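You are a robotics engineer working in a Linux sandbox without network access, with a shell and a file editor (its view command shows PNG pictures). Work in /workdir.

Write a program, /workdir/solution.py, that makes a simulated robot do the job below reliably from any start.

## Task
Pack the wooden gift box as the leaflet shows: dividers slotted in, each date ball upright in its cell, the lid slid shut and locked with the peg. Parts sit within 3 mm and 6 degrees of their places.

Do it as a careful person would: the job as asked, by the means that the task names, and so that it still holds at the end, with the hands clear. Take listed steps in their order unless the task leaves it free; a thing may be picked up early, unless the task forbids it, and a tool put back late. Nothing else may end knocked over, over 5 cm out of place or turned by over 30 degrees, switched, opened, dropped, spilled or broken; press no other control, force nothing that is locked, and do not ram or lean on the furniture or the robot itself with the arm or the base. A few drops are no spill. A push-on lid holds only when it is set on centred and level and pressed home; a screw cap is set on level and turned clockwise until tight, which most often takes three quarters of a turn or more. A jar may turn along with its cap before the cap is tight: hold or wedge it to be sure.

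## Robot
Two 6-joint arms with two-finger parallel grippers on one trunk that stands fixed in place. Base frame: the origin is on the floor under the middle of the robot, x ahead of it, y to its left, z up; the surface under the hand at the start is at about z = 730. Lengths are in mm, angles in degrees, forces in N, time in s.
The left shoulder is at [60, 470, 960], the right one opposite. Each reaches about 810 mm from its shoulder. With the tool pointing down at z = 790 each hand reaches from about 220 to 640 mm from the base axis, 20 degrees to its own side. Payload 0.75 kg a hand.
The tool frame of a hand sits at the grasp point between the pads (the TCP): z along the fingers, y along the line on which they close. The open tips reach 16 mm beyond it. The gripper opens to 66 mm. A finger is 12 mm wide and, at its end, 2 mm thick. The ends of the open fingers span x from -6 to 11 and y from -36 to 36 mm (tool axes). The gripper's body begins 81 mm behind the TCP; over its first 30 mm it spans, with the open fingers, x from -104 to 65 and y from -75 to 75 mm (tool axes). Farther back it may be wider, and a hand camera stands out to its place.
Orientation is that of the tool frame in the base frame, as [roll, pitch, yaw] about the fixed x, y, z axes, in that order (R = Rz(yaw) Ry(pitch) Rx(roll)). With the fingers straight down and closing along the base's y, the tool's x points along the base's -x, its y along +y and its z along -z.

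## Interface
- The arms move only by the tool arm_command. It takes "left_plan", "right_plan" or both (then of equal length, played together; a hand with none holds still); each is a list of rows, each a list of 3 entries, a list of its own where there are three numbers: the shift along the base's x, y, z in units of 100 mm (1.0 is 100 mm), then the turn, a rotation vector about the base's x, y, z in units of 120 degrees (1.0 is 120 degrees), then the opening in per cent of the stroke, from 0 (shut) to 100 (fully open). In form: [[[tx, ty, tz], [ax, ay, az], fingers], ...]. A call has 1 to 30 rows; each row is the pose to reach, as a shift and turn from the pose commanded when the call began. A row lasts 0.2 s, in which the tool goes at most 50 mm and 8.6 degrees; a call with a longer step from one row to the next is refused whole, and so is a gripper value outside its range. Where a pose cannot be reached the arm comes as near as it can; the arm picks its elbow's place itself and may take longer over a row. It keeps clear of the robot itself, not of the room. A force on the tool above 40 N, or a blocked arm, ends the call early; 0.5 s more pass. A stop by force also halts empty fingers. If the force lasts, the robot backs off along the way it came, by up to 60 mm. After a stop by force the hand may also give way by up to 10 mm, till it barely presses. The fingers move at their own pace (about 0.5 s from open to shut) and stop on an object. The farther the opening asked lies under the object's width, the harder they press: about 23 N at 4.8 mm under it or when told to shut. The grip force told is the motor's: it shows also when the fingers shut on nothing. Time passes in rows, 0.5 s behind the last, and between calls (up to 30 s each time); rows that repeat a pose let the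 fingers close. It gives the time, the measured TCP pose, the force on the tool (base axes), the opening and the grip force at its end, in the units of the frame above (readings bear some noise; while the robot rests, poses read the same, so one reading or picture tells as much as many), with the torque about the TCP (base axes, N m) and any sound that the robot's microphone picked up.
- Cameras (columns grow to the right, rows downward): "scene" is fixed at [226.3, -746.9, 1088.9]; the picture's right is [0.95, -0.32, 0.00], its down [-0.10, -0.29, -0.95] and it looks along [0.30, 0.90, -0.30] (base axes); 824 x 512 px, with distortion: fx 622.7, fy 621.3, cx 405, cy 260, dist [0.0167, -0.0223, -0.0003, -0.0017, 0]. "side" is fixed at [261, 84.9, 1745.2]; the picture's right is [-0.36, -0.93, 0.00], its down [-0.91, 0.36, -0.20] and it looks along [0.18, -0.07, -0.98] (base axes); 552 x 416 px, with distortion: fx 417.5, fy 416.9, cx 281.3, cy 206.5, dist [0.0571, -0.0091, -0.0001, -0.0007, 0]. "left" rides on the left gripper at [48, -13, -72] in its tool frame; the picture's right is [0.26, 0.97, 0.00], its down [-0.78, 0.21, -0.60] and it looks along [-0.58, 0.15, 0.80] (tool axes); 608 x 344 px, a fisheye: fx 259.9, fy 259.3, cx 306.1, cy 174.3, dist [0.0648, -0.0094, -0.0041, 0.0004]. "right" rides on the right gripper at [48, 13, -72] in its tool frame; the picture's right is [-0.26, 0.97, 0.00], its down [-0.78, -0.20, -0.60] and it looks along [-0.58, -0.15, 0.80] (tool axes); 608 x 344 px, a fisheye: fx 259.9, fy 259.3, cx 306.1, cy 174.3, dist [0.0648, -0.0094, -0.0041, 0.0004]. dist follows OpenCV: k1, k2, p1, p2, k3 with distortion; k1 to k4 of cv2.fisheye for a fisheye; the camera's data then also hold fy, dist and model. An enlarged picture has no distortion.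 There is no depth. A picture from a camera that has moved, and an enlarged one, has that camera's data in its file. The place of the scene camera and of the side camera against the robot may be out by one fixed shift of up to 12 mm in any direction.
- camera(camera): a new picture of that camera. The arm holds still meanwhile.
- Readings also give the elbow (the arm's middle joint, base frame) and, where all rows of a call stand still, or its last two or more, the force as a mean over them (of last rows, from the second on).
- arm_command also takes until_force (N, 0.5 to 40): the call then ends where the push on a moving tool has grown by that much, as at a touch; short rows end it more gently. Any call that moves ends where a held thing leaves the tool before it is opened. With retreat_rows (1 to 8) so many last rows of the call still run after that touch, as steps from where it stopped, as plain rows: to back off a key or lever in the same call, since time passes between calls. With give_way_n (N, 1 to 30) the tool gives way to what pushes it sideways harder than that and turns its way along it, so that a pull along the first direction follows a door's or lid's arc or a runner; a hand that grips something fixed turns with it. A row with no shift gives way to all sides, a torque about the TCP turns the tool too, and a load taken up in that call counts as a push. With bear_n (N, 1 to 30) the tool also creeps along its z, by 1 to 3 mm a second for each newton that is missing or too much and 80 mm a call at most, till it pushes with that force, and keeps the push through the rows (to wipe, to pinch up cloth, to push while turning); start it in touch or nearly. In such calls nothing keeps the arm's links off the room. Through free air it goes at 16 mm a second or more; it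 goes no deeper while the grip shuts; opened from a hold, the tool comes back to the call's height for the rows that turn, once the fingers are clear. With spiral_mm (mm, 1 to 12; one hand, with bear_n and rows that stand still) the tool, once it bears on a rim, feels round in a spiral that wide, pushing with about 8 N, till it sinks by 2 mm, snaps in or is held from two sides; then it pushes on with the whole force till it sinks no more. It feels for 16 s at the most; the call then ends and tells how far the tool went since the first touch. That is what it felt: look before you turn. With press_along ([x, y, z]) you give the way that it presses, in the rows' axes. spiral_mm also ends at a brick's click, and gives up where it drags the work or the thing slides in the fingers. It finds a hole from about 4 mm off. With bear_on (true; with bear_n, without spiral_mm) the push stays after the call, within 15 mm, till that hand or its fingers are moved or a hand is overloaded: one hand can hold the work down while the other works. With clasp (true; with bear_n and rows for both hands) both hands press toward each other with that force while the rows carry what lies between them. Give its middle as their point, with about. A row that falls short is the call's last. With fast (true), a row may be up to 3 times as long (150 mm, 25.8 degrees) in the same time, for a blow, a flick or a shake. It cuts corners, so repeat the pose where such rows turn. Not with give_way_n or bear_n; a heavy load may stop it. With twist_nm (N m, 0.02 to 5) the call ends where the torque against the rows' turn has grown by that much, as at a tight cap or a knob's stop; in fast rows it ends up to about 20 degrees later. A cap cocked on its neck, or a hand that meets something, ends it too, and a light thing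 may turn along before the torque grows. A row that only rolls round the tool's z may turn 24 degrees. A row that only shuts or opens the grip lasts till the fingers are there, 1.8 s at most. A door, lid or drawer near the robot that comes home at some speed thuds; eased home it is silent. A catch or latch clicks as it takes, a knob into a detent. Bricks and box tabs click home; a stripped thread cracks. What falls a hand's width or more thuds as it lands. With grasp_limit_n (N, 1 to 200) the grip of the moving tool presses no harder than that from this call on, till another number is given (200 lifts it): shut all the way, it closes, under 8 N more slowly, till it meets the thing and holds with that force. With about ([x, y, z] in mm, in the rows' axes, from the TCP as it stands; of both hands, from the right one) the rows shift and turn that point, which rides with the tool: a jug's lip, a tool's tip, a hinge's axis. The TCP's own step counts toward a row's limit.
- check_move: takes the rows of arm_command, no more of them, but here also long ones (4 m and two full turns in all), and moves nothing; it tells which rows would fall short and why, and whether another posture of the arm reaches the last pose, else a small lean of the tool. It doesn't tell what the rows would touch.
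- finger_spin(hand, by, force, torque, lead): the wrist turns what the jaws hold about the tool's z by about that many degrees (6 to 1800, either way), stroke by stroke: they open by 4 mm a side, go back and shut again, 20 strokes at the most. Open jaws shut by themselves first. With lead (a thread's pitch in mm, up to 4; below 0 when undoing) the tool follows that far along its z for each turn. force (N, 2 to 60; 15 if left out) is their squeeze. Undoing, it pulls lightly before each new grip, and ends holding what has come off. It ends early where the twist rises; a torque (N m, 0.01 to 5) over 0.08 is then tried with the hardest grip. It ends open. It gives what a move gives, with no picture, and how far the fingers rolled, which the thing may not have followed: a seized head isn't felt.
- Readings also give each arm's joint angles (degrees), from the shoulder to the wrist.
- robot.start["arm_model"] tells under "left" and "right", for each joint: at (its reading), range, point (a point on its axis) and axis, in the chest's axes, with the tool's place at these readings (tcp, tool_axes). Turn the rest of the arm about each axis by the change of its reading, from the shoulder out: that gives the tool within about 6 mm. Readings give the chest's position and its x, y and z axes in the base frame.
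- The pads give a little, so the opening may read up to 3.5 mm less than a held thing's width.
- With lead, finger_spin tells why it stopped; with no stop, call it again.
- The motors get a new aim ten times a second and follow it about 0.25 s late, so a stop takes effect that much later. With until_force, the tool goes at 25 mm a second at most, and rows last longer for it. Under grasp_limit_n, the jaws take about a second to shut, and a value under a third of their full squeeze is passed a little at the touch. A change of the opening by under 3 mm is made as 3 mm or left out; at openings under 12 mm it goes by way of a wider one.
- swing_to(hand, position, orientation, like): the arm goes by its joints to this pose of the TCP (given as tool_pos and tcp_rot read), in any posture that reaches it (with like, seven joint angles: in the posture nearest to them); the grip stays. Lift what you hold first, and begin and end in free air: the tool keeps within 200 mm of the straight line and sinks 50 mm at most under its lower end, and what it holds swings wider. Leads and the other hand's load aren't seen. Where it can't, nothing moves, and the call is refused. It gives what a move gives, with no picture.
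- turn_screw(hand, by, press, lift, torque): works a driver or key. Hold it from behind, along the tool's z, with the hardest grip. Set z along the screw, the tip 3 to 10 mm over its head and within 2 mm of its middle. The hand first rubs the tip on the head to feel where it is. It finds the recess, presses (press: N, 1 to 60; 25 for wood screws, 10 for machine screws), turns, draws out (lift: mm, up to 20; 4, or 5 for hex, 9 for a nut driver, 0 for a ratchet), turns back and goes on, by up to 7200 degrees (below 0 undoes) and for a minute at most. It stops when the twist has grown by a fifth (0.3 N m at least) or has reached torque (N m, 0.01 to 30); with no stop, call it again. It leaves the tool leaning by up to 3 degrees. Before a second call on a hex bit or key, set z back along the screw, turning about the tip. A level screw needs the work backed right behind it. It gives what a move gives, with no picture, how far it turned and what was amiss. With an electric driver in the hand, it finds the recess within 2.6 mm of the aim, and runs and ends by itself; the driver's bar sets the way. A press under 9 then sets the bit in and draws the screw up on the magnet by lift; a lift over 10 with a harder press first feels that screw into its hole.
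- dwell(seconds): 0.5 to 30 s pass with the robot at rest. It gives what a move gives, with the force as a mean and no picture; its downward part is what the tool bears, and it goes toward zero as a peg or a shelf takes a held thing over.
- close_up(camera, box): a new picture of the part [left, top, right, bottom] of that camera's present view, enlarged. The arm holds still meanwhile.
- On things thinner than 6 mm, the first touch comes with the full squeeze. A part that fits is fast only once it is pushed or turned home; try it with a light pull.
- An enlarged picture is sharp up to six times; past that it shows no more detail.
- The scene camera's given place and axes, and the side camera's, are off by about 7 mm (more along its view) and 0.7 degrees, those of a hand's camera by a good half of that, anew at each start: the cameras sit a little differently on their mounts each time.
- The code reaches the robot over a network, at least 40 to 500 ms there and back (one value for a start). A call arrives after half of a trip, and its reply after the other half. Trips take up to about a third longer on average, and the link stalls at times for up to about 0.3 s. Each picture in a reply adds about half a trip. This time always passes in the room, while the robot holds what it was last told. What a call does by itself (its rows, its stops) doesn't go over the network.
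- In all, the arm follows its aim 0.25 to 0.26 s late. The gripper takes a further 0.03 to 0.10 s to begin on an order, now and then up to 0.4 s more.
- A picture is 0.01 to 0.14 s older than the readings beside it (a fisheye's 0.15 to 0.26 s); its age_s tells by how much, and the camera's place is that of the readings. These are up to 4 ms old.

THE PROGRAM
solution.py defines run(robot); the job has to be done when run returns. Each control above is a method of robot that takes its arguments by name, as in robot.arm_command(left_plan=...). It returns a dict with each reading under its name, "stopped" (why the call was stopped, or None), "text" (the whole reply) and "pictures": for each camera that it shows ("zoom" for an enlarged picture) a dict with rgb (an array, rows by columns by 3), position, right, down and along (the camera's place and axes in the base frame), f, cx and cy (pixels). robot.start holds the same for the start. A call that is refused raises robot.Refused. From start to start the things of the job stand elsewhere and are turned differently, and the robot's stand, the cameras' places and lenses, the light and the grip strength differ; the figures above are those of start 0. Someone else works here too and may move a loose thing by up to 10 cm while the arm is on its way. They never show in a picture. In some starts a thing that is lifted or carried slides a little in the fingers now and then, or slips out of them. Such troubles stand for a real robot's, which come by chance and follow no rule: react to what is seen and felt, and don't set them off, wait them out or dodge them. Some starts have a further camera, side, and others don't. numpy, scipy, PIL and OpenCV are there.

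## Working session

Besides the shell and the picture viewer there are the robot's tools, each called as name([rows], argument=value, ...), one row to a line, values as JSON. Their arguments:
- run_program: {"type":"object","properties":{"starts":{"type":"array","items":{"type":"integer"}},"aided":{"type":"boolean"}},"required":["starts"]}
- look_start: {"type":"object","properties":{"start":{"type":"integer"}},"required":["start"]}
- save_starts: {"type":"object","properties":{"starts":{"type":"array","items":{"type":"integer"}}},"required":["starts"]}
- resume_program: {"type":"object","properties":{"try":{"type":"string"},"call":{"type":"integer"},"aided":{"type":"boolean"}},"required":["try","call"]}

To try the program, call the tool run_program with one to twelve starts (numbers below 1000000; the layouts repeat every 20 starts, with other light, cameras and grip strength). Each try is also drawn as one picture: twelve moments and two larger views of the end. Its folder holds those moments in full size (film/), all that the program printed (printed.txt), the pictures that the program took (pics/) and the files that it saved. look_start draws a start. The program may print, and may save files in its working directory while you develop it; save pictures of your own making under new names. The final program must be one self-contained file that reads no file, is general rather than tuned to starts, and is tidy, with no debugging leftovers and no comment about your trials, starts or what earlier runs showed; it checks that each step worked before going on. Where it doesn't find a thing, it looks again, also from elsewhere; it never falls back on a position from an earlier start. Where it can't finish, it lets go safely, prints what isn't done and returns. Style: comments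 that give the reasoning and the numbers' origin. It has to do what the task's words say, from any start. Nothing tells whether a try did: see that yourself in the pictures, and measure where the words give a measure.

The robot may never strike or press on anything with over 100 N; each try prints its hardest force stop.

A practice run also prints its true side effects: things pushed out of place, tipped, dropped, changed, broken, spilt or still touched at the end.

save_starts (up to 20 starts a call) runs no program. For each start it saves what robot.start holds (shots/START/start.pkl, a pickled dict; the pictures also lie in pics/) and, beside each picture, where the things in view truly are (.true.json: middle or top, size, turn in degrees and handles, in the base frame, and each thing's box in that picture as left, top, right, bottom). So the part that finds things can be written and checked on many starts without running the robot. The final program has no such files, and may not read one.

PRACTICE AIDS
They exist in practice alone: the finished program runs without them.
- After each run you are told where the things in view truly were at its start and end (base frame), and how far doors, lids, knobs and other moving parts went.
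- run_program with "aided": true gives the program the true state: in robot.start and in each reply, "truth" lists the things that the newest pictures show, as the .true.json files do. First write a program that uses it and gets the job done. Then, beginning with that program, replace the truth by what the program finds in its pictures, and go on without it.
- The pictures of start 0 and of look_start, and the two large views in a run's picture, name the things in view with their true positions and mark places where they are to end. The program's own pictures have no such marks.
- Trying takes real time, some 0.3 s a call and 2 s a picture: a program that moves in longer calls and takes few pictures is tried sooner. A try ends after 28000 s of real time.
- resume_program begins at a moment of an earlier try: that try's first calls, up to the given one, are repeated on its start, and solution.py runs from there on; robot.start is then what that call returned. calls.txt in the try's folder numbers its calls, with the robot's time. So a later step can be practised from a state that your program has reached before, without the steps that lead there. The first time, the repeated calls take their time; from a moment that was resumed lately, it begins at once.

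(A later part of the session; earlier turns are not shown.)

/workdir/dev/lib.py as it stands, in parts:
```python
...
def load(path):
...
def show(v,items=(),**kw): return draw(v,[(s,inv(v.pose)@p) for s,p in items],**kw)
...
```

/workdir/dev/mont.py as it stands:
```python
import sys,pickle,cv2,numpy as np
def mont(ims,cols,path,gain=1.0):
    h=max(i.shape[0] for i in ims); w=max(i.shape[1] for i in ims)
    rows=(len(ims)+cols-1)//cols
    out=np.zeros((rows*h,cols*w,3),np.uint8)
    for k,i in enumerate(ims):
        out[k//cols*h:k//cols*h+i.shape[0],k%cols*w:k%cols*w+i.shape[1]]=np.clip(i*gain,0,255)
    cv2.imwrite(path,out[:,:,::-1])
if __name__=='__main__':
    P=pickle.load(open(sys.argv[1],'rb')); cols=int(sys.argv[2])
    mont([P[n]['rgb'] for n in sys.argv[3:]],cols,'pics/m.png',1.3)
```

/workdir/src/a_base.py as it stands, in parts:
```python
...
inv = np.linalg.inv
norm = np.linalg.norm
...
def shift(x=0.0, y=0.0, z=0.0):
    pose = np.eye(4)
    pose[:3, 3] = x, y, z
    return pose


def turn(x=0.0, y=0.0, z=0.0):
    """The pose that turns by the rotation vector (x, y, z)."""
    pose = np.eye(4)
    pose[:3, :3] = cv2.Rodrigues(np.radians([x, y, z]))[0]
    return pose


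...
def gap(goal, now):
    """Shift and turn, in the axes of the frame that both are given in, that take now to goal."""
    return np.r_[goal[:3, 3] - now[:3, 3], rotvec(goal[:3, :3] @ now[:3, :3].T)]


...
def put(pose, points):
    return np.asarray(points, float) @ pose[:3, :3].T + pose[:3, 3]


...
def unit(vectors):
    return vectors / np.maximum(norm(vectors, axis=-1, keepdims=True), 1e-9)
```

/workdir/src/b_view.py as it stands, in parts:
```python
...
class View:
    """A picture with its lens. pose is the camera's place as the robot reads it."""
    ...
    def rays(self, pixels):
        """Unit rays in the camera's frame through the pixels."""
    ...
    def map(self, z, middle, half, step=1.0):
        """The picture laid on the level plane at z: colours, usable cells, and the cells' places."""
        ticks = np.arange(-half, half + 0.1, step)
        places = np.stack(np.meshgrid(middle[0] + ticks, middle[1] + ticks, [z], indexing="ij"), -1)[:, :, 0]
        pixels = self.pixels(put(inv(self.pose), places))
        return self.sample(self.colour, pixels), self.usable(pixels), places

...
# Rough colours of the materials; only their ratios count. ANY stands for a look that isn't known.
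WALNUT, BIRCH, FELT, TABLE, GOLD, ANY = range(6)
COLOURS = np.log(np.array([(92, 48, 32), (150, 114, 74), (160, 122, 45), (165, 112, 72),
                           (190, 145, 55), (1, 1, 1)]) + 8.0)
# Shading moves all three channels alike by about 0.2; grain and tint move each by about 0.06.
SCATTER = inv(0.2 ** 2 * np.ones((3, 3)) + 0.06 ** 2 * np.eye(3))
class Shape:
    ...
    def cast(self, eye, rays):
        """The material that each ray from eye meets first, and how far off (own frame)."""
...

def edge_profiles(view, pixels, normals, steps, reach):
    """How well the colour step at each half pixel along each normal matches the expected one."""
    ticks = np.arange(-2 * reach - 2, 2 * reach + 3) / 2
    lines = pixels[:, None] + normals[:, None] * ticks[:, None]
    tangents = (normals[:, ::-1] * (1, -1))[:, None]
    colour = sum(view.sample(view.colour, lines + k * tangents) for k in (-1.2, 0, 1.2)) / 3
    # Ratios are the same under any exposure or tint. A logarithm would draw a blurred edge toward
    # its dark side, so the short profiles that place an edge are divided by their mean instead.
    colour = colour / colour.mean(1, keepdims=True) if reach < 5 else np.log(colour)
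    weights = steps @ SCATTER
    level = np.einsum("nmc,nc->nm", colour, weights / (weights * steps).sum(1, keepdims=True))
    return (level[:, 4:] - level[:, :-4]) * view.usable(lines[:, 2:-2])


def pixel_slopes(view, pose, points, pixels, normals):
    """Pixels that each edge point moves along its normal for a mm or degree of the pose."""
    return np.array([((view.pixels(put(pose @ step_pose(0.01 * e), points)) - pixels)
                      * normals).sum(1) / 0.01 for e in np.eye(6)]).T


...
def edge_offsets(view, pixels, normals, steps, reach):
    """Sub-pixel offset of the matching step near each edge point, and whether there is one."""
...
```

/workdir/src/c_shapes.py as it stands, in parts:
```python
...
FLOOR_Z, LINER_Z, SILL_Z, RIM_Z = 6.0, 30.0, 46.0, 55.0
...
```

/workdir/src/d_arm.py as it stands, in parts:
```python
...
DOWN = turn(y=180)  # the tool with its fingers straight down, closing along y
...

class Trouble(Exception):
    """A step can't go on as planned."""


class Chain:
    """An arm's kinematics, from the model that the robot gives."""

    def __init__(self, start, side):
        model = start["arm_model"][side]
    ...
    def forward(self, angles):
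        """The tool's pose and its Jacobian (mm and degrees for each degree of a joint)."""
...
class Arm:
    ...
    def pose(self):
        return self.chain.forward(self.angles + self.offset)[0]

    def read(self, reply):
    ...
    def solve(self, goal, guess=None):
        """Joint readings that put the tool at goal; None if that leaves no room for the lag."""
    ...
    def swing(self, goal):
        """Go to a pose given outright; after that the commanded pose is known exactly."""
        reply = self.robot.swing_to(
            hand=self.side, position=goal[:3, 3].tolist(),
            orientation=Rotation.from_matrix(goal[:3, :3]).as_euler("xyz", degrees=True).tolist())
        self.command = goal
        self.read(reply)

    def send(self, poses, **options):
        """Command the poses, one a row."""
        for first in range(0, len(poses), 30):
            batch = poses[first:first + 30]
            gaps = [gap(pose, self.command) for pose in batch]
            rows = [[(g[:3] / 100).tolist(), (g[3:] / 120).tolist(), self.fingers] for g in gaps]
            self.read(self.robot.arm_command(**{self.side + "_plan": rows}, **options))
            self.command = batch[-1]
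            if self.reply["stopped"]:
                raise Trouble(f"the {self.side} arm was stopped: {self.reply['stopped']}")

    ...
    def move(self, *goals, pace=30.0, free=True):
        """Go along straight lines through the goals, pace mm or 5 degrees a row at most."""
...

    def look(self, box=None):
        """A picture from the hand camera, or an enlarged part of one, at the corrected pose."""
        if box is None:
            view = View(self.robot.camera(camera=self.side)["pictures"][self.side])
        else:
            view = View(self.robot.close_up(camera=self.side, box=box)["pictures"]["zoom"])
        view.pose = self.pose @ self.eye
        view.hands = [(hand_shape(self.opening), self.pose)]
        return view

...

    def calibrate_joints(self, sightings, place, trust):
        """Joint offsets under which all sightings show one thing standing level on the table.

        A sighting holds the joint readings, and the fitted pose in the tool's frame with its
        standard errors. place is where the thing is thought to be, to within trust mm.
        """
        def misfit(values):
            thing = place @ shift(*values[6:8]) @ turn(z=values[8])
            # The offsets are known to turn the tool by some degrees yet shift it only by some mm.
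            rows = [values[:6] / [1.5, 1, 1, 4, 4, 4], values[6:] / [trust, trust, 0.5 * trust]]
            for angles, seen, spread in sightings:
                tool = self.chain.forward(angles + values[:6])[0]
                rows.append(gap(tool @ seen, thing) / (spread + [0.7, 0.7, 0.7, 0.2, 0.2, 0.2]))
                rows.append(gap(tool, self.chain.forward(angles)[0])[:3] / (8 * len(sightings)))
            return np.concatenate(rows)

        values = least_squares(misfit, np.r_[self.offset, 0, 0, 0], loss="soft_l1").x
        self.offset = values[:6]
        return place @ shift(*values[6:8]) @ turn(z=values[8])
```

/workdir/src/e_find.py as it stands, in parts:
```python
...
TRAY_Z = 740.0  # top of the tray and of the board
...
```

View /workdir/pics/m.png

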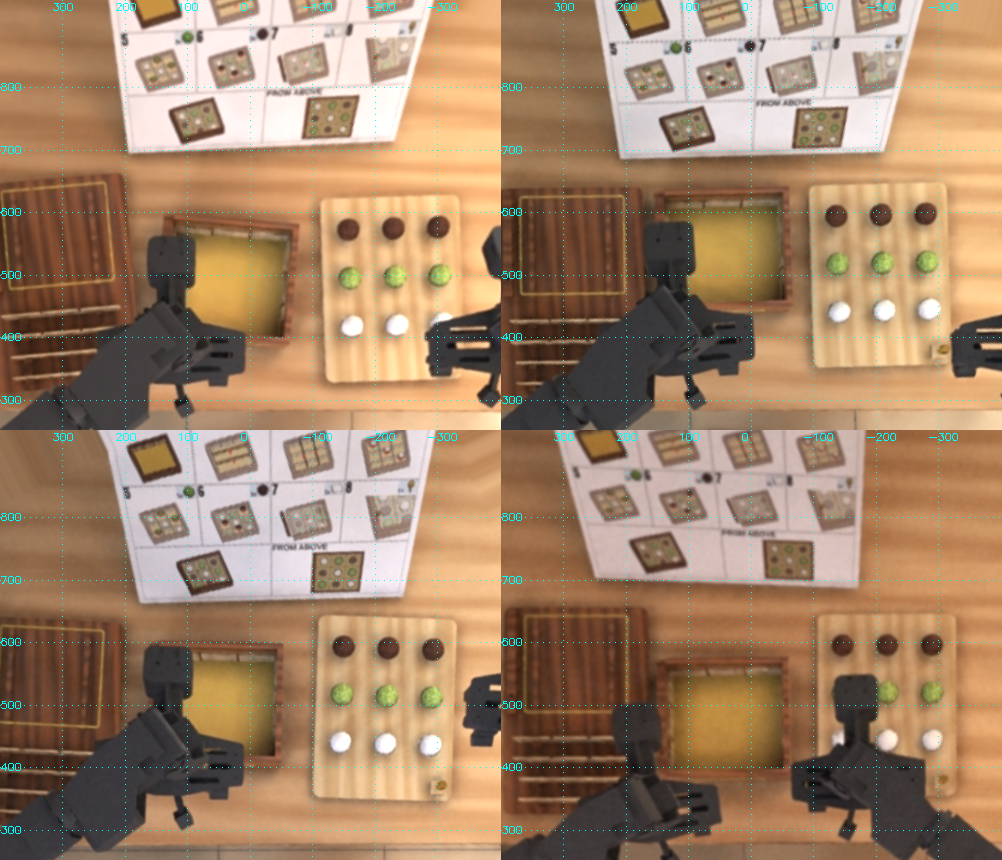

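```bash
cd /workdir; python - <<'E'
import re
p='src/b_view.py'; s=open(p).read()
s=s.replace('''WALNUT, BIRCH, FELT, TABLE, GOLD, ANY = range(6)
COLOURS = np.log(np.array([(92, 48, 32), (150, 114, 74), (160, 122, 45), (165, 112, 72),
                           (190, 145, 55), (1, 1, 1)]) + 8.0)''','''WALNUT, BIRCH, FELT, TABLE, GOLD, BRASS, COCONUT, PISTACHIO, COCOA, ANY = range(10)
COLOURS = np.log(np.array([(92, 48, 32), (150, 114, 74), (160, 122, 45), (165, 112, 72),
                           (190, 145, 55), (125, 82, 20), (185, 167, 150), (100, 108, 48),
                           (60, 34, 24), (1, 1, 1)]) + 8.0)''')
s=s.replace('''def edge_profiles(''','''class Round(Shape):
    """A turned thing of one material: convex parts, each given as (height, radius) circles."""

    def __init__(self, parts, material, ground=BIRCH):
        blocks = [((-r, r), (-r, r), (part[0][0], part[-1][0]), ANY)
                  for part in parts for r in [max(radius for _, radius in part)]]
        super().__init__(blocks, ground)
        self.own, self.ground = material, ground
        angles = np.radians(np.arange(0, 360, 4))
        self.parts = [np.array([(r * np.cos(a), r * np.sin(a), z) for z, r in part for a in angles])
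                      for part in parts]

    def edges(self, view, pose, others=()):
        """As for blocks, but the edges are the outline, which changes with the view."""
        rims, outlines = [], []
        for part in self.parts:
            flat = put(pose, part)
            flat = flat[:, :2] / np.maximum(flat[:, 2:], 1)
            corners = part[cv2.convexHull(flat.astype(np.float32), returnPoints=False)[:, 0]]
            corners = np.vstack([corners, corners[:1]])
            outline = view.pixels(put(pose, corners))
            run = np.r_[0, np.cumsum(norm(np.diff(outline, axis=0), axis=1))]
            ticks = np.linspace(0, run[-1], 70, endpoint=False)
            rims.append(np.array([np.interp(ticks, run, c) for c in corners.T]).T)
            outlines.append(outline.astype(np.float32))
        points = np.vstack(rims)
        pixels = view.pixels(put(pose, points)).reshape(len(rims), -1, 2)
        normals = unit(np.roll(pixels, -1, 1) - np.roll(pixels, 1, 1))[..., ::-1] * (1, -1)
        pixels, normals = pixels.reshape(-1, 2), normals.reshape(-1, 2)
        beyond = pixels + 1.5 * normals
        keep = view.usable(pixels)
        for outline in outlines:
            keep &= np.array([cv2.pointPolygonTest(outline, tuple(p), False) < 0 for p in beyond.tolist()])
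        behind, reach = np.full(len(points), self.ground), np.full(len(points), 1e5)
        for shape, place in others:
            theirs, their_reach = shape.cast(inv(place)[:3, 3], view.rays(beyond) @ place[:3, :3])
            behind, reach = np.where(their_reach < reach, theirs, behind), np.minimum(reach, their_reach)
        keep &= (behind != ANY) & (reach > norm(put(pose, points), axis=1) - 2)
        return points[keep], pixels[keep], normals[keep], COLOURS[behind[keep]] - COLOURS[self.own]


def edge_profiles(''')
open(p,'w').write(s)
p='src/c_shapes.py'; s=open(p).read()
s+='''

# A ball's frame lies under the middle of its paper cup, a peg's at its tip.
BALL_MIDDLE, BALL_RADIUS, CUP_RIM = 17.5, 15.5, 15.0
PEG_NECK, PEG_TOP = 25.0, 40.0


def ball_shape(flavour):
    dome = [(BALL_MIDDLE + BALL_RADIUS * np.sin(a), BALL_RADIUS * np.cos(a))
            for a in np.radians(np.arange(-30, 90, 6))]
    return Round([[(0, 13), (CUP_RIM, 17)], dome], flavour)


def peg_shape(sunk):
    """The brass peg, standing that deep in a hole."""
    head = [(PEG_NECK, 5.5), (PEG_NECK + 1.5, 7), (PEG_TOP - 2, 7), (PEG_TOP, 5)]
    return Round([head, [(sunk, 2.4), (PEG_NECK, 2.4)]][:1 + (sunk < PEG_NECK)], BRASS)


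# The lid's frame is the box's, when the lid is shut.
PANE_TOP, BAR_TOP, BAR_Y, NOSE_Y = 49.0, 60.0, 98.0, -94.0
HOLE = shift(-53.3, BAR_Y, BAR_TOP)


def lid_blocks():
    """What shows of the lid: the gold line round its window, and the bar that is its handle."""
    blocks = [((-81, 81), (91, 105), (SILL_Z, BAR_TOP), ANY)]
    for s in (-1, 1):
        blocks += [((s * 74.6, s * 77.4), (-77, 77), (PANE_TOP, PANE_TOP + 0.05), GOLD),
                   ((-72, 72), (s * 79.4, s * 82.2), (PANE_TOP, PANE_TOP + 0.05), GOLD)]
    return blocks
'''
open(p,'w').write(s)
p='src/e_find.py'; s=open(p).read()
s+='''

def find_round(view, shape, height, radius, middle, half, others=()):
    """Fits of the round things of one kind that stand near middle, the best first.

    On the level plane through them they show as spots that differ from all their sides alike.
    """
    colour, usable, places = view.map(TRAY_Z + height, middle, half, 1.5)
    colour = cv2.GaussianBlur(np.log(colour), (0, 0), radius / 6)
    step = COLOURS[shape.own] - COLOURS[BIRCH]
    misfits = []
    for angle in np.radians(np.arange(0, 360, 30)):
        by = np.rint(1.1 * radius * np.array([np.cos(angle), np.sin(angle)])).astype(int)
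        error = colour - np.roll(colour, by, (0, 1)) - step
        misfits.append(np.minimum((error @ SCATTER * error).sum(2) / (step @ SCATTER @ step), 1))
    misfit = cv2.GaussianBlur(np.where(usable, np.mean(misfits, 0), 1), (0, 0), radius / 5)
    fits = []
    for _ in range(5):
        row, col = np.unravel_index(misfit.argmin(), misfit.shape)
        if misfit[row, col] > 0.6:
            break
        guess = shift(*places[row, col, :2], TRAY_Z)
        fit = view.fit(shape, guess, [4, 4, 1, 0.1, 0.1, 0.1], others, enough=0.6)
        fit.misfit=misfit[row, col]
        if fit.share > 0.5 and fit.count > 20:
            fits.append(fit)
        misfit[norm(places - places[row, col], axis=2) < 2 * radius] = 1
    return fits
'''
open(p,'w').write(s)
E
cat > dev/a6.py <<'E'
from lib import *
kinds={'coconut':(ball_shape(COCONUT),18,16.5),'pistachio':(ball_shape(PISTACHIO),18,16.5),'cocoa':(ball_shape(COCOA),18,16.5),'brass':(peg_shape(10),32,8)}
for s in range(0,20,2):
    st=pickle.load(open(f'shots/{s}/start.pkl','rb')); v=View(st['pictures']['right'])
    tj=json.load(open(glob.glob(f'shots/{s}/pics/*scene*.true.json')[0]))['things']
    t0=time.time(); line=''
    for k,(S,h,r) in kinds.items():
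        fs=find_round(v,S,h,r,(480,-200),200)
        T=np.array([t['centre'][:2] for t in tj if k in t['name']])
        line+=' | '+k[:4]+' '+' '.join('%.0f(%.2f,%.2f)'%(norm(T-f.pose[:2,3],axis=1).min(),f.share,f.misfit) for f in fs)
    print(s,line,'%.1f'%(time.time()-t0))
P=pickle.load(open('runs/004_start9/pics.pkl','rb')); ims=[]
for n in ['ballA_z1','pegA_z0','pegA_z1','ballA_z0']:
    v=View(P[n]); it=[]
    for k,(S,h,r) in kinds.items():
        fs=find_round(v,S,h,r,(480,-200),200); it+=[(S,f.pose) for f in fs]; print(n,k,[(f.pose[:3,3].round(1).tolist(),round(f.share,2)) for f in fs])
    ims.append(show(v,it,gain=1))
mont(ims,2,'pics/m.png')
E
python dev/a6.py 2>&1 | sed 's/np.float64//g'
```

```text
0  | coco 8(0.88,0.04) 8(0.85,0.04) 9(1.00,0.06) | pist 10(0.79,0.11) 11(0.74,0.11) 11(0.78,0.28) | coco 12(0.83,0.06) 13(0.85,0.07) 13(0.81,0.07) | bras 5(0.97,0.16) 1.0
2  | coco 19(0.88,0.04) 21(0.89,0.04) 24(0.84,0.05) | pist 23(0.83,0.10) 24(0.79,0.28) | coco 27(0.90,0.04) 29(0.93,0.06) | bras 14(1.00,0.23) 1.0
4  | coco 14(0.87,0.04) 13(0.90,0.04) 18(0.94,0.05) | pist 17(0.79,0.10) 19(0.85,0.10) | coco 23(0.96,0.04) 22(0.92,0.05) 24(0.57,0.40) | bras 10(0.98,0.21) 1.0
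6  | coco 20(0.82,0.04) 18(0.85,0.05) 22(0.73,0.17) | pist 24(0.67,0.13) 26(0.66,0.15) 28(0.62,0.16) | coco 33(0.79,0.10) 33(0.78,0.10) 36(0.77,0.10) | bras 13(0.83,0.19) 1.1
8  | coco 7(0.84,0.04) 9(0.87,0.04) 6(0.84,0.05) | pist 4(0.77,0.10) 5(0.80,0.11) 8(0.79,0.28) | coco 2(0.80,0.06) 5(0.80,0.06) 6(0.74,0.07) | bras 6(0.83,0.18) 1.0
10  | coco 24(0.85,0.04) 24(0.87,0.04) 25(0.88,0.04) | pist 28(0.79,0.10) 26(0.83,0.12) 26(0.77,0.15) | coco 28(0.90,0.06) 30(0.84,0.06) 28(0.83,0.07) | bras 22(0.96,0.19) 1.2
12  | coco 12(0.99,0.04) 12(0.93,0.04) 13(0.98,0.05) | pist 14(0.82,0.09) 13(0.81,0.11) | coco 13(0.88,0.05) 13(0.93,0.06) 14(0.51,0.47) | bras 12(0.69,0.19) 1.2
14  | coco 17(0.79,0.04) 8(0.81,0.04) 5(0.95,0.05) | pist 20(0.80,0.09) 11(0.79,0.14) 5(0.69,0.40) | coco 27(0.82,0.04) 20(0.97,0.05) | bras 19(1.00,0.17) 1.2
16  | coco 14(0.92,0.03) 13(0.86,0.04) 17(0.97,0.04) | pist 16(0.82,0.10) 17(0.84,0.11) | coco 20(0.97,0.04) 20(0.87,0.04) | bras 10(0.88,0.21) 1.5
18  | coco 13(0.85,0.04) 12(0.81,0.04) 15(0.82,0.05) | pist 12(0.76,0.09) 13(0.75,0.11) 14(0.79,0.38) | coco 12(0.83,0.05) 14(0.84,0.05) 15(0.80,0.08) | bras 12(0.98,0.18) 0.9
ballA_z1 coconut [([438.0, -215.0, 740.0], (0.57))]
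ballA_z1 pistachio [([510.6, -214.1, 739.1], (0.54)), ([513.3, -282.5, 740.2], (0.59))]
ballA_z1 cocoa []
ballA_z1 brass []
pegA_z0 coconut [([436.4, -286.2, 739.7], (0.61))]
pegA_z0 pistachio [([511.3, -284.9, 739.1], (0.55))]
pegA_z0 cocoa [([583.0, -284.0, 737.1], (0.71)), ([583.6, -215.7, 737.9], (0.56))]
pegA_z0 brass [([375.5, -301.2, 738.8], (0.57))]
pegA_z1 coconut [([438.8, -286.3, 740.3], (0.62))]
pegA_z1 pistachio []
pegA_z1 cocoa []
pegA_z1 brass [([375.4, -301.1, 739.2], (0.54))]
ballA_z0 coconut [([437.6, -215.1, 740.6], (0.86)), ([436.7, -147.9, 739.7], (0.7)), ([438.8, -282.6, 740.5], (0.61))]
ballA_z0 pistachio [([510.8, -214.3, 738.9], (0.67)), ([512.3, -282.5, 738.8], (0.7))]
ballA_z0 cocoa [([580.7, -213.1, 739.5], (0.6)), ([582.7, -280.5, 739.4], (0.62))]
ballA_z0 brass []
```

```bash
cd /workdir; cat > dev/a7.py <<'E'
from lib import *
P=pickle.load(open('runs/004_start9/pics.pkl','rb')); ims=[]
def one(n,S,p,half):
    v=View(P[n]); f=v.fit(S,shift(*p),[5,5,1,.1,.1,.1] if 'scene' not in n else [10,10,6,.1,.1,.1],enough=.9); c=v.pixels(put(inv(v.pose),f.pose[:3,3]+(0,0,20))).astype(int)
    x0,y0=max(0,c[0]-half),max(0,c[1]-half); print(n,f.share,f.pose[:3,3])
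    ims.append(show(v,[(S,f.pose)],gain=1,scale=200/half,crop=(x0,y0,x0+2*half,y0+2*half)))
one('ballA_z1',ball_shape(COCONUT),(438,-215,740),100); one('pegA_z1',ball_shape(COCONUT),(438,-286,740),100); one('ballA_z1',ball_shape(PISTACHIO),(511,-214,740),80)
one('pegA_z0',ball_shape(COCOA),(583,-284,740),40); one('pegA_z1',peg_shape(10),(375,-301,740),70); one('scene_peg',peg_shape(10),(375,-315,745),140)
mont(ims,3,'pics/m.png')
E
python dev/a7.py
```

```text
ballA_z1 0.5679012345679012 [ 437.99 -215.02  740.09]
pegA_z1 0.5476190476190477 [ 439.17 -286.2   739.85]
ballA_z1 0.569620253164557 [ 510.7  -214.15  738.9 ]
pegA_z0 0.6046511627906976 [ 579.95 -284.09  737.98]
pegA_z1 0.5402298850574713 [ 375.44 -301.13  739.12]
scene_peg 0.7053571428571429 [ 375.28 -311.31  742.1 ]
```

View /workdir/pics/m.png

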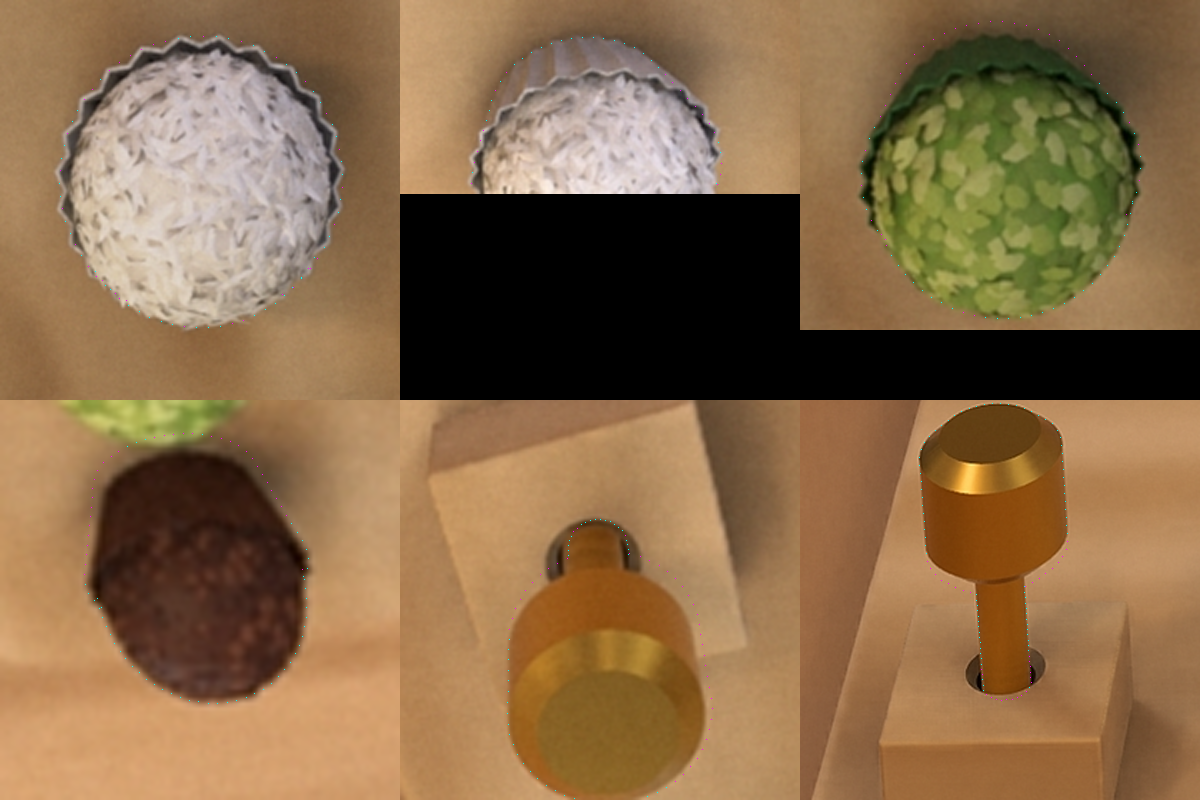

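```bash
cd /workdir; cat > dev/a8.py <<'E'
from lib import *
from scipy.optimize import minimize
P=pickle.load(open('runs/004_start9/pics.pkl','rb'))
def ball(d,fl):
    R,rb,zr,rr=d
    dome=[(33-R+R*np.sin(a),R*np.cos(a)) for a in np.radians(np.arange(-30,90,6))]
    return Round([[(0,rb),(zr,rr)],dome],fl)
def peg(d,fl=None):
    z0,r0,z1,R,z2,r2,rs=d
    return Round([[(z0,r0),(z1,R),(z2,R),(40,r2)],[(12,rs),(z0,rs)]],BRASS)
def opt(mk,d0,cases):
    V=[View(P[c[0]]) for c in cases]; poses=[]
    for v,c in zip(V,cases): poses.append(inv(v.pose)@v.fit(mk(d0,c[1]),shift(*c[2]),[6,6,4,.1,.1,.1]).pose)
    d=np.array(d0,float)
    for it in range(4):
        A=[];y=[]
        for j,(v,c) in enumerate(zip(V,cases)):
            S=mk(d,c[1]); Pn,px,n,st=S.edges(v,poses[j]); off,found=edge_offsets(v,px,n,st,4)
            J=np.zeros((len(px),len(d)+3*len(V))); J[:,len(d)+3*j:len(d)+3*j+3]=pixel_slopes(v,poses[j],Pn,px,n)[:,:3]
            for k in range(len(d)):
                e=d.copy(); e[k]+=.2; S2=mk(e,c[1]); O=[]
                def sd(S):
                    r=[]
                    for part in S.parts:
                        h=cv2.convexHull(v.pixels(put(poses[j],part)).astype(np.float32)); r.append([cv2.pointPolygonTest(h,tuple(p),True) for p in px.tolist()])
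                    return np.max(r,0)
                J[:,k]=(sd(S2)-sd(S))/.2
            A.append(J[found]); y.append(off[found])
        A=np.vstack(A); y=np.concatenate(y); x=np.zeros(A.shape[1])
        for _ in range(6):
            w=1/(1+((y-A@x)/1.0)**2); H=A.T@(A*w[:,None])+np.eye(A.shape[1])*1.0; x=np.linalg.solve(H,A.T@(w*y))
        d+=x[:len(d)]; poses=[T@shift(*x[len(d)+3*j:len(d)+3*j+3]) for j,T in enumerate(poses)]
        print(d,np.median(abs(y-A@x)).round(2))
    for v,p in zip(V,poses): print((v.pose@p)[:3,3],end='')
opt(ball,[15.3,12,15,17],[('ballA_z1',COCONUT,(438,-215,740)),('pegA_z0',COCONUT,(437,-286,740)),('ballA_z1',PISTACHIO,(511,-214,740)),('pegA_z0',COCOA,(583,-216,738)),('pegA_z0',COCOA,(583,-284,738)),('pegA_z0',PISTACHIO,(511,-285,739)),('ballA_z0',COCOA,(581,-213,739)),('ballA_z0',COCOA,(583,-280,739)),('ballA_z0',PISTACHIO,(512,-282,739))])
opt(peg,[26,4,28,7,38,5,2.4],[('scene_peg',0,(375,-311,742)),('pegA_z1',0,(375.4,-301,739)),('ballA_z0',0,(375.4,-299,739))])
E
python dev/a8.py
```

```text
[15.47 11.58 15.02 17.23] 0.3
[15.59 11.51 15.13 17.3 ] 0.3
[15.64 11.53 15.16 17.33] 0.3
[15.66 11.57 15.17 17.36] 0.3
[ 438.97 -215.32  737.34][ 439.38 -285.98  737.04][ 512.32 -214.31  736.94][ 590.09 -213.93  732.47][ 589.85 -283.76  733.52][ 514.9  -284.86  734.95][ 588.21 -213.53  734.18][ 589.77 -283.32  734.38][ 513.76 -283.48  736.88][26.    4.   28.17  6.98 38.26  5.32  2.38] 0.21
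[26.    4.07 28.41  6.97 38.49  5.6   2.37] 0.24
[26.17  4.12 28.8   6.95 38.82  5.98  2.38] 0.25
[26.15  3.9  29.06  6.94 39.06  6.23  2.37] 0.26
[ 376.31 -316.02  744.29][ 377.67 -301.75  734.32][ 376.1  -301.27  735.12]
```

```bash
cd /workdir; python - <<'E'
p='src/c_shapes.py'; s=open(p).read()
s=s.replace("PEG_NECK, PEG_TOP = 25.0, 40.0","PEG_NECK, PEG_TOP = 26.0, 40.0")
s=s.replace("[(0, 13), (CUP_RIM, 17)]","[(0, 11.5), (CUP_RIM, 17.2)]")
s=s.replace("[(PEG_NECK, 5.5), (PEG_NECK + 1.5, 7), (PEG_TOP - 2, 7), (PEG_TOP, 5)]","[(PEG_NECK, 4), (PEG_NECK + 2, 7), (PEG_TOP - 2, 7), (PEG_TOP, 5)]")
open(p,'w').write(s)
E
cat > dev/cells.py <<'E'
from lib import *
def finger_points(o):
    P=[]
    for b in np.arange(0,56,1.5):
        x0,x1,y=-0.8-0.42*b,9.1+0.22*b+8*(b>46),o/2+min(1.3+0.45*b,24)
        P+=[(x,s*y,16-b) for x in (x0,x1) for s in (-1,1)]
    return np.array(P)
body=np.array([(x,y,z) for x,ys,z in [(20,85,-81),(-20,85,-81),(66,23,-72),(-104,23,-81)] for y in (-ys,ys)])
def clear(P,cx,cy):
    u=np.c_[25-abs(P[:,0]-cx),28-abs(P[:,1]-cy),82-abs(P[:,0]),91+P[:,1],91-P[:,1]]
    h=P[:,2:]-[30,30,55,55,46]
    return (np.hypot(u.clip(0),h.clip(0))+np.maximum(u,h).clip(None,0)).min()
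import sys
BX=np.array([375,30]); o=float(sys.argv[1]); zc=float(sys.argv[2]); rolls=eval(sys.argv[3])
F=finger_points(o)
for cx in (53,0,-53):
  for cy in (59,0,-59):
    res=[]
    for yaw in range(-100,180,10):
      for tilt in range(-20,36,5):
        for roll in rolls:
            T=shift(cx,cy,zc)@turn(z=yaw)@turn(y=-tilt)@turn(x=roll)@DOWN@shift(-4,0,-12)
            w=put(T,(0,0,-200))[:2]+BX-(60,-470)
            if norm(w)>585 or put(T,body)[:,2].min()<62: continue
            res.append((round(clear(put(T,F),cx,cy),1),yaw,tilt,roll,round(norm(w))))
    res.sort(reverse=True)
    f=lambda r:'%.1f:y%d t%d r%d %d'%r
    print(cx,cy,[f(r) for r in res[:3]], [f(r) for r in res if r[2]>=20][:1])
E
python dev/cells.py 35 24 "[0]"; python dev/cells.py 35 24 "[-10,-5,0,5,10]"
```

```text
53 59 ['-0.5:y30 t30 r0 579', '-0.7:y40 t30 r0 572', '-0.8:y50 t25 r0 584'] ['-0.5:y30 t30 r0 579']
53 0 ['2.9:y0 t20 r0 583', '2.4:y0 t25 r0 574', '2.0:y10 t15 r0 585'] ['2.9:y0 t20 r0 583']
53 -59 ['1.0:y140 t-10 r0 576', '0.7:y-40 t20 r0 579', '0.5:y150 t-15 r0 567'] ['0.7:y-40 t20 r0 579']
0 59 ['1.1:y30 t20 r0 584', '0.7:y40 t20 r0 578', '0.5:y10 t30 r0 582'] ['1.1:y30 t20 r0 584']
0 0 ['4.0:y0 t5 r0 583', '3.7:y0 t10 r0 574', '3.3:y40 t5 r0 577'] ['2.9:y0 t20 r0 557']
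0 -59 ['1.6:y90 t0 r0 545', '1.6:y-90 t0 r0 539', '1.5:y90 t5 r0 530'] ['0.7:y-40 t20 r0 552']
-53 59 ['-1.2:y120 t25 r0 573', '-1.6:y130 t30 r0 582', '-1.8:y120 t30 r0 565'] ['-1.2:y120 t25 r0 573']
-53 0 ['4.3:y0 t0 r0 566', '4.0:y0 t5 r0 558', '4.0:y0 t-5 r0 575'] ['1.1:y150 t20 r0 566']
-53 -59 ['1.0:y40 t-10 r0 552', '0.5:y40 t-15 r0 569', '0.5:y30 t-15 r0 565'] ['-1.8:y-10 t20 r0 493']
53 59 ['-0.5:y50 t30 r5 566', '-0.5:y40 t25 r5 582', '-0.5:y30 t30 r0 579'] ['-0.5:y50 t30 r5 566']
53 0 ['3.1:y-10 t20 r5 576', '3.1:y-10 t15 r5 583', '3.0:y170 t-15 r-5 580'] ['3.1:y-10 t20 r5 576']
53 -59 ['1.0:y140 t-10 r0 576', '1.0:y10 t10 r-10 576', '1.0:y0 t5 r-5 580'] ['0.7:y-40 t20 r0 579']
0 59 ['1.1:y30 t20 r0 584', '1.1:y20 t30 r-5 582', '0.8:y170 t-20 r-10 585'] ['1.1:y30 t20 r0 584']
0 0 ['4.0:y0 t5 r0 583', '3.7:y0 t10 r0 574', '3.3:y40 t5 r0 577'] ['3.1:y10 t20 r-5 562']
0 -59 ['1.6:y90 t0 r0 545', '1.6:y-90 t0 r0 539', '1.5:y130 t-5 r5 566'] ['0.8:y-50 t20 r-5 580']
-53 59 ['1.2:y10 t10 r5 584', '0.9:y0 t5 r10 578', '0.8:y20 t10 r5 581'] ['-0.5:y140 t25 r-5 583']
-53 0 ['4.3:y0 t0 r0 566', '4.0:y0 t5 r0 558', '4.0:y0 t-5 r0 575'] ['1.4:y150 t20 r5 584']
-53 -59 ['1.3:y0 t0 r-5 531', '1.0:y170 t10 r10 559', '1.0:y40 t-10 r0 552'] ['-0.3:y170 t20 r10 574']
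```

```bash
cd /workdir; python - <<'E'
import sys; sys.path.insert(0,'dev')
from lib import *
for s in range(20):
    tj=json.load(open(glob.glob(f'shots/{s}/pics/*scene*.true.json')[0]))['things']
    g=lambda n:[t for t in tj if n in t['name']]
    b=g('box')[0]; d=min(g('short'),key=lambda t:t['centre'][0]); l=max(g('long'),key=lambda t:t['centre'][0]); c=max(g('coconut'),key=lambda t:t['centre'][1])
    tray=min(d['centre'][1]-3*np.sign(l['centre'][1]-d['centre'][1]),l['centre'][1])-118; a=np.radians(c['yaw']+90)
    board=c['centre'][1]+45+max(-80*np.sin(a),(470-c['centre'][0])*np.sin(a))
    st=pickle.load(open(f'shots/{s}/start.pkl','rb'))
    print(s,b['centre'][:2],b['yaw']+90,'y range %.0f..%.0f'%(board+100,tray-105),np.round(st['chest position']),np.round(st['arm_model']['left']['point'][0]))
E
```

```text
0 [487.0, 42.0] -4.0 y range -7..61 [  0.   0. 960.] [ 60. 470. -48.]
1 [535.0, 36.0] 2.0 y range 1..47 [  0.  -0. 960.] [ 60. 470. -48.]
2 [505.0, 56.0] -1.0 y range 10..105 [  0.  -0. 960.] [ 60. 470. -48.]
3 [479.0, 50.0] 1.0 y range 10..67 [ -0.  -0. 960.] [ 60. 470. -48.]
4 [535.0, 20.0] -9.0 y range -12..95 [ -0.   0. 960.] [ 60. 470. -48.]
5 [537.0, 49.0] 10.0 y range 3..80 [  0.  -0. 960.] [ 60. 470. -48.]
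6 [495.0, 45.0] -14.0 y range -10..96 [ -0.  -0. 960.] [ 60. 470. -48.]
7 [497.0, 41.0] -7.0 y range 8..83 [ -0.  -0. 960.] [ 60. 470. -48.]
8 [532.0, 29.0] -5.0 y range -9..68 [  0.  -0. 960.] [ 60. 470. -48.]
9 [474.0, 68.0] -4.0 y range 0..101 [ -0.  -0. 960.] [ 60. 470. -48.]
10 [537.0, 31.0] -3.0 y range 15..80 [  0.   0. 960.] [ 60. 470. -48.]
11 [479.0, 31.0] 9.0 y range -11..94 [  0.   0. 960.] [ 60. 470. -48.]
12 [530.0, 31.0] -2.0 y range 7..41 [ -0.  -0. 960.] [ 60. 470. -48.]
13 [519.0, 34.0] -9.0 y range -10..75 [ -0.   0. 960.] [ 60. 470. -48.]
14 [522.0, 66.0] 10.0 y range 14..103 [  0.   0. 960.] [ 60. 470. -48.]
15 [539.0, 28.0] -10.0 y range -7..87 [  0.  -0. 960.] [ 60. 470. -48.]
16 [509.0, 62.0] -6.0 y range 2..82 [  0.   0. 960.] [ 60. 470. -48.]
17 [497.0, 79.0] -1.0 y range -10..103 [  0.  -0. 960.] [ 60. 470. -48.]
18 [533.0, 18.0] -2.0 y range -3..40 [  0.  -0. 960.] [ 60. 470. -48.]
19 [520.0, 31.0] 0.0 y range 17..42 [ -0.   0. 960.] [ 60. 470. -48.]
```

```bash
cd /workdir; python - <<'E'
p='src/d_arm.py'; s=open(p).read()
i=s.index("    def calibrate_joints(")
s=s[:i].rstrip()+'''


def calibrate_joints(arms, sightings, place):
    """Set the joint offsets under which all sightings show one thing standing level on the table.

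    A sighting holds the arm, its joint readings, and the fitted pose in the tool's frame with its
    standard errors. place is a guess of the thing's pose; the better one is returned.
    """
    def misfit(values):
        thing = place @ shift(*values[:2]) @ turn(z=values[2])
        offsets = values[3:].reshape(-1, 6)
        # The offsets are known to turn the tool by some degrees yet shift it only by some mm.
        rows = [(offsets / [1.5, 1, 1, 4, 4, 4]).ravel()]
        for arm, angles, seen, spread in sightings:
            tool = arm.chain.forward(angles + offsets[arms.index(arm)])[0]
            rows.append(gap(tool @ seen, thing) / (spread + [0.7, 0.7, 0.7, 0.2, 0.2, 0.2]))
            rows.append(gap(tool, arm.chain.forward(angles)[0])[:3] / 30)
        return np.concatenate(rows)

    first = np.concatenate([np.zeros(3)] + [arm.offset for arm in arms])
    values = least_squares(misfit, first, loss="soft_l1", ftol=1e-3).x
    for arm, offset in zip(arms, values[3:].reshape(-1, 6)):
        arm.offset = offset
    return place @ shift(*values[:2]) @ turn(z=values[2])
'''
s=s.replace('''class Trouble(Exception):
    """A step can't go on as planned."""
''','''class Trouble(Exception):
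    """A step can't go on as planned."""


def aim(x, y, z, yaw=0.0, tilt=0.0, roll=0.0):
    """A tool pose: the camera looks along yaw, and tilt swings the fingertips that way."""
    return shift(x, y, z) @ turn(z=yaw) @ turn(y=-tilt) @ turn(x=roll) @ DOWN
''')
s=s.replace('''            if self.reply["stopped"]:
                raise Trouble(f"the {self.side} arm was stopped: {self.reply['stopped']}")''','''            why = self.reply["stopped"]
            if why:
                self.swing(self.chain.forward(self.angles + self.bias)[0])
                raise Trouble(f"the {self.side} arm was stopped: {why}")''')
s=s.replace('''    def look(self, box=None):
        """A picture from the hand camera, or an enlarged part of one, at the corrected pose."""
        if box is None:
            view = View(self.robot.camera(camera=self.side)["pictures"][self.side])
        else:
            view = View(self.robot.close_up(camera=self.side, box=box)["pictures"]["zoom"])
        view.pose = self.pose @ self.eye
''','''    def rise(self, by):
        self.move(shift(z=by) @ self.pose, pace=15)

    def look(self, at=None, size=344):
        """A picture from the hand camera, or size pixels square of it round a point, enlarged."""
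        lens = self.pose @ self.eye
        if at is None:
            view = View(self.robot.camera(camera=self.side)["pictures"][self.side])
            view.pose = lens
        else:
            whole = self.whole
            corner = np.clip(whole.pixels(put(inv(lens), at)) - size / 2, 0,
                             (whole.width - size, whole.height - size)).astype(int)
            reply = self.robot.close_up(camera=self.side, box=[*corner.tolist(), *(corner + size).tolist()])
            view = View(reply["pictures"]["zoom"])
            view.pose = lens
''')
open(p,'w').write(s)
E
python - <<'E'
import sys; sys.path.insert(0,'dev')
import json,glob
for f in sorted(glob.glob('runs/008_start3/pics/*.json'))[:60]:
    if 'true' in f: continue
    d=json.load(open(f))
    if 'zoom' in f: print(f,{k:d[k] for k in d if k in('f','cx','cy','along','right','width','height','size')})
E
cat runs/008_start3/calls.txt | head -12 | cut -c1-200
```

```text
runs/008_start3/pics/003_zoom.json {'right': [-0.2527, 0.9657, 0.059], 'along': [0.4206, 0.1646, -0.8922], 'f': 532.6, 'cx': 293.2, 'cy': 340.2}
runs/008_start3/pics/004_zoom.json {'right': [0.2542, 0.9672, -0.001], 'along': [0.5759, -0.1523, -0.8033], 'f': 532.6, 'cx': 293.2, 'cy': 340.2}
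runs/008_start3/pics/041_zoom.json {'right': [0.9744, 0.2209, -0.0401], 'along': [0.1143, -0.6423, -0.758], 'f': 523.3, 'cx': 205.6, 'cy': 556.7}
runs/008_start3/pics/050_zoom.json {'right': [0.9774, 0.1952, -0.081], 'along': [0.068, -0.6533, -0.754], 'f': 264.2, 'cx': 306.4, 'cy': 417.8}
runs/008_start3/pics/053_zoom.json {'right': [0.8895, 0.4456, -0.1011], 'along': [0.2184, -0.6089, -0.7626], 'f': 264.2, 'cx': 306.4, 'cy': 417.8}
runs/008_start3/pics/059_zoom.json {'right': [0.8867, 0.452, -0.0972], 'along': [0.2255, -0.6062, -0.7626], 'f': 264.2, 'cx': 306.4, 'cy': 417.8}
runs/008_start3/pics/060_zoom.json {'right': [0.9228, -0.3854, 0.0], 'along': [0.3262, 0.781, -0.5325], 'f': 2789.7, 'cx': 666.1, 'cy': 214.8}
1 1.4 s swing_to
2 2.6 s swing_to
3 2.7 s close_up
4 2.9 s close_up
5 3.0 s camera
6 7.1 s arm_command
7 7.1 s camera
8 11.0 s arm_command
9 11.1 s camera
10 13.6 s arm_command
11 13.6 s camera
12 15.2 s arm_command
```

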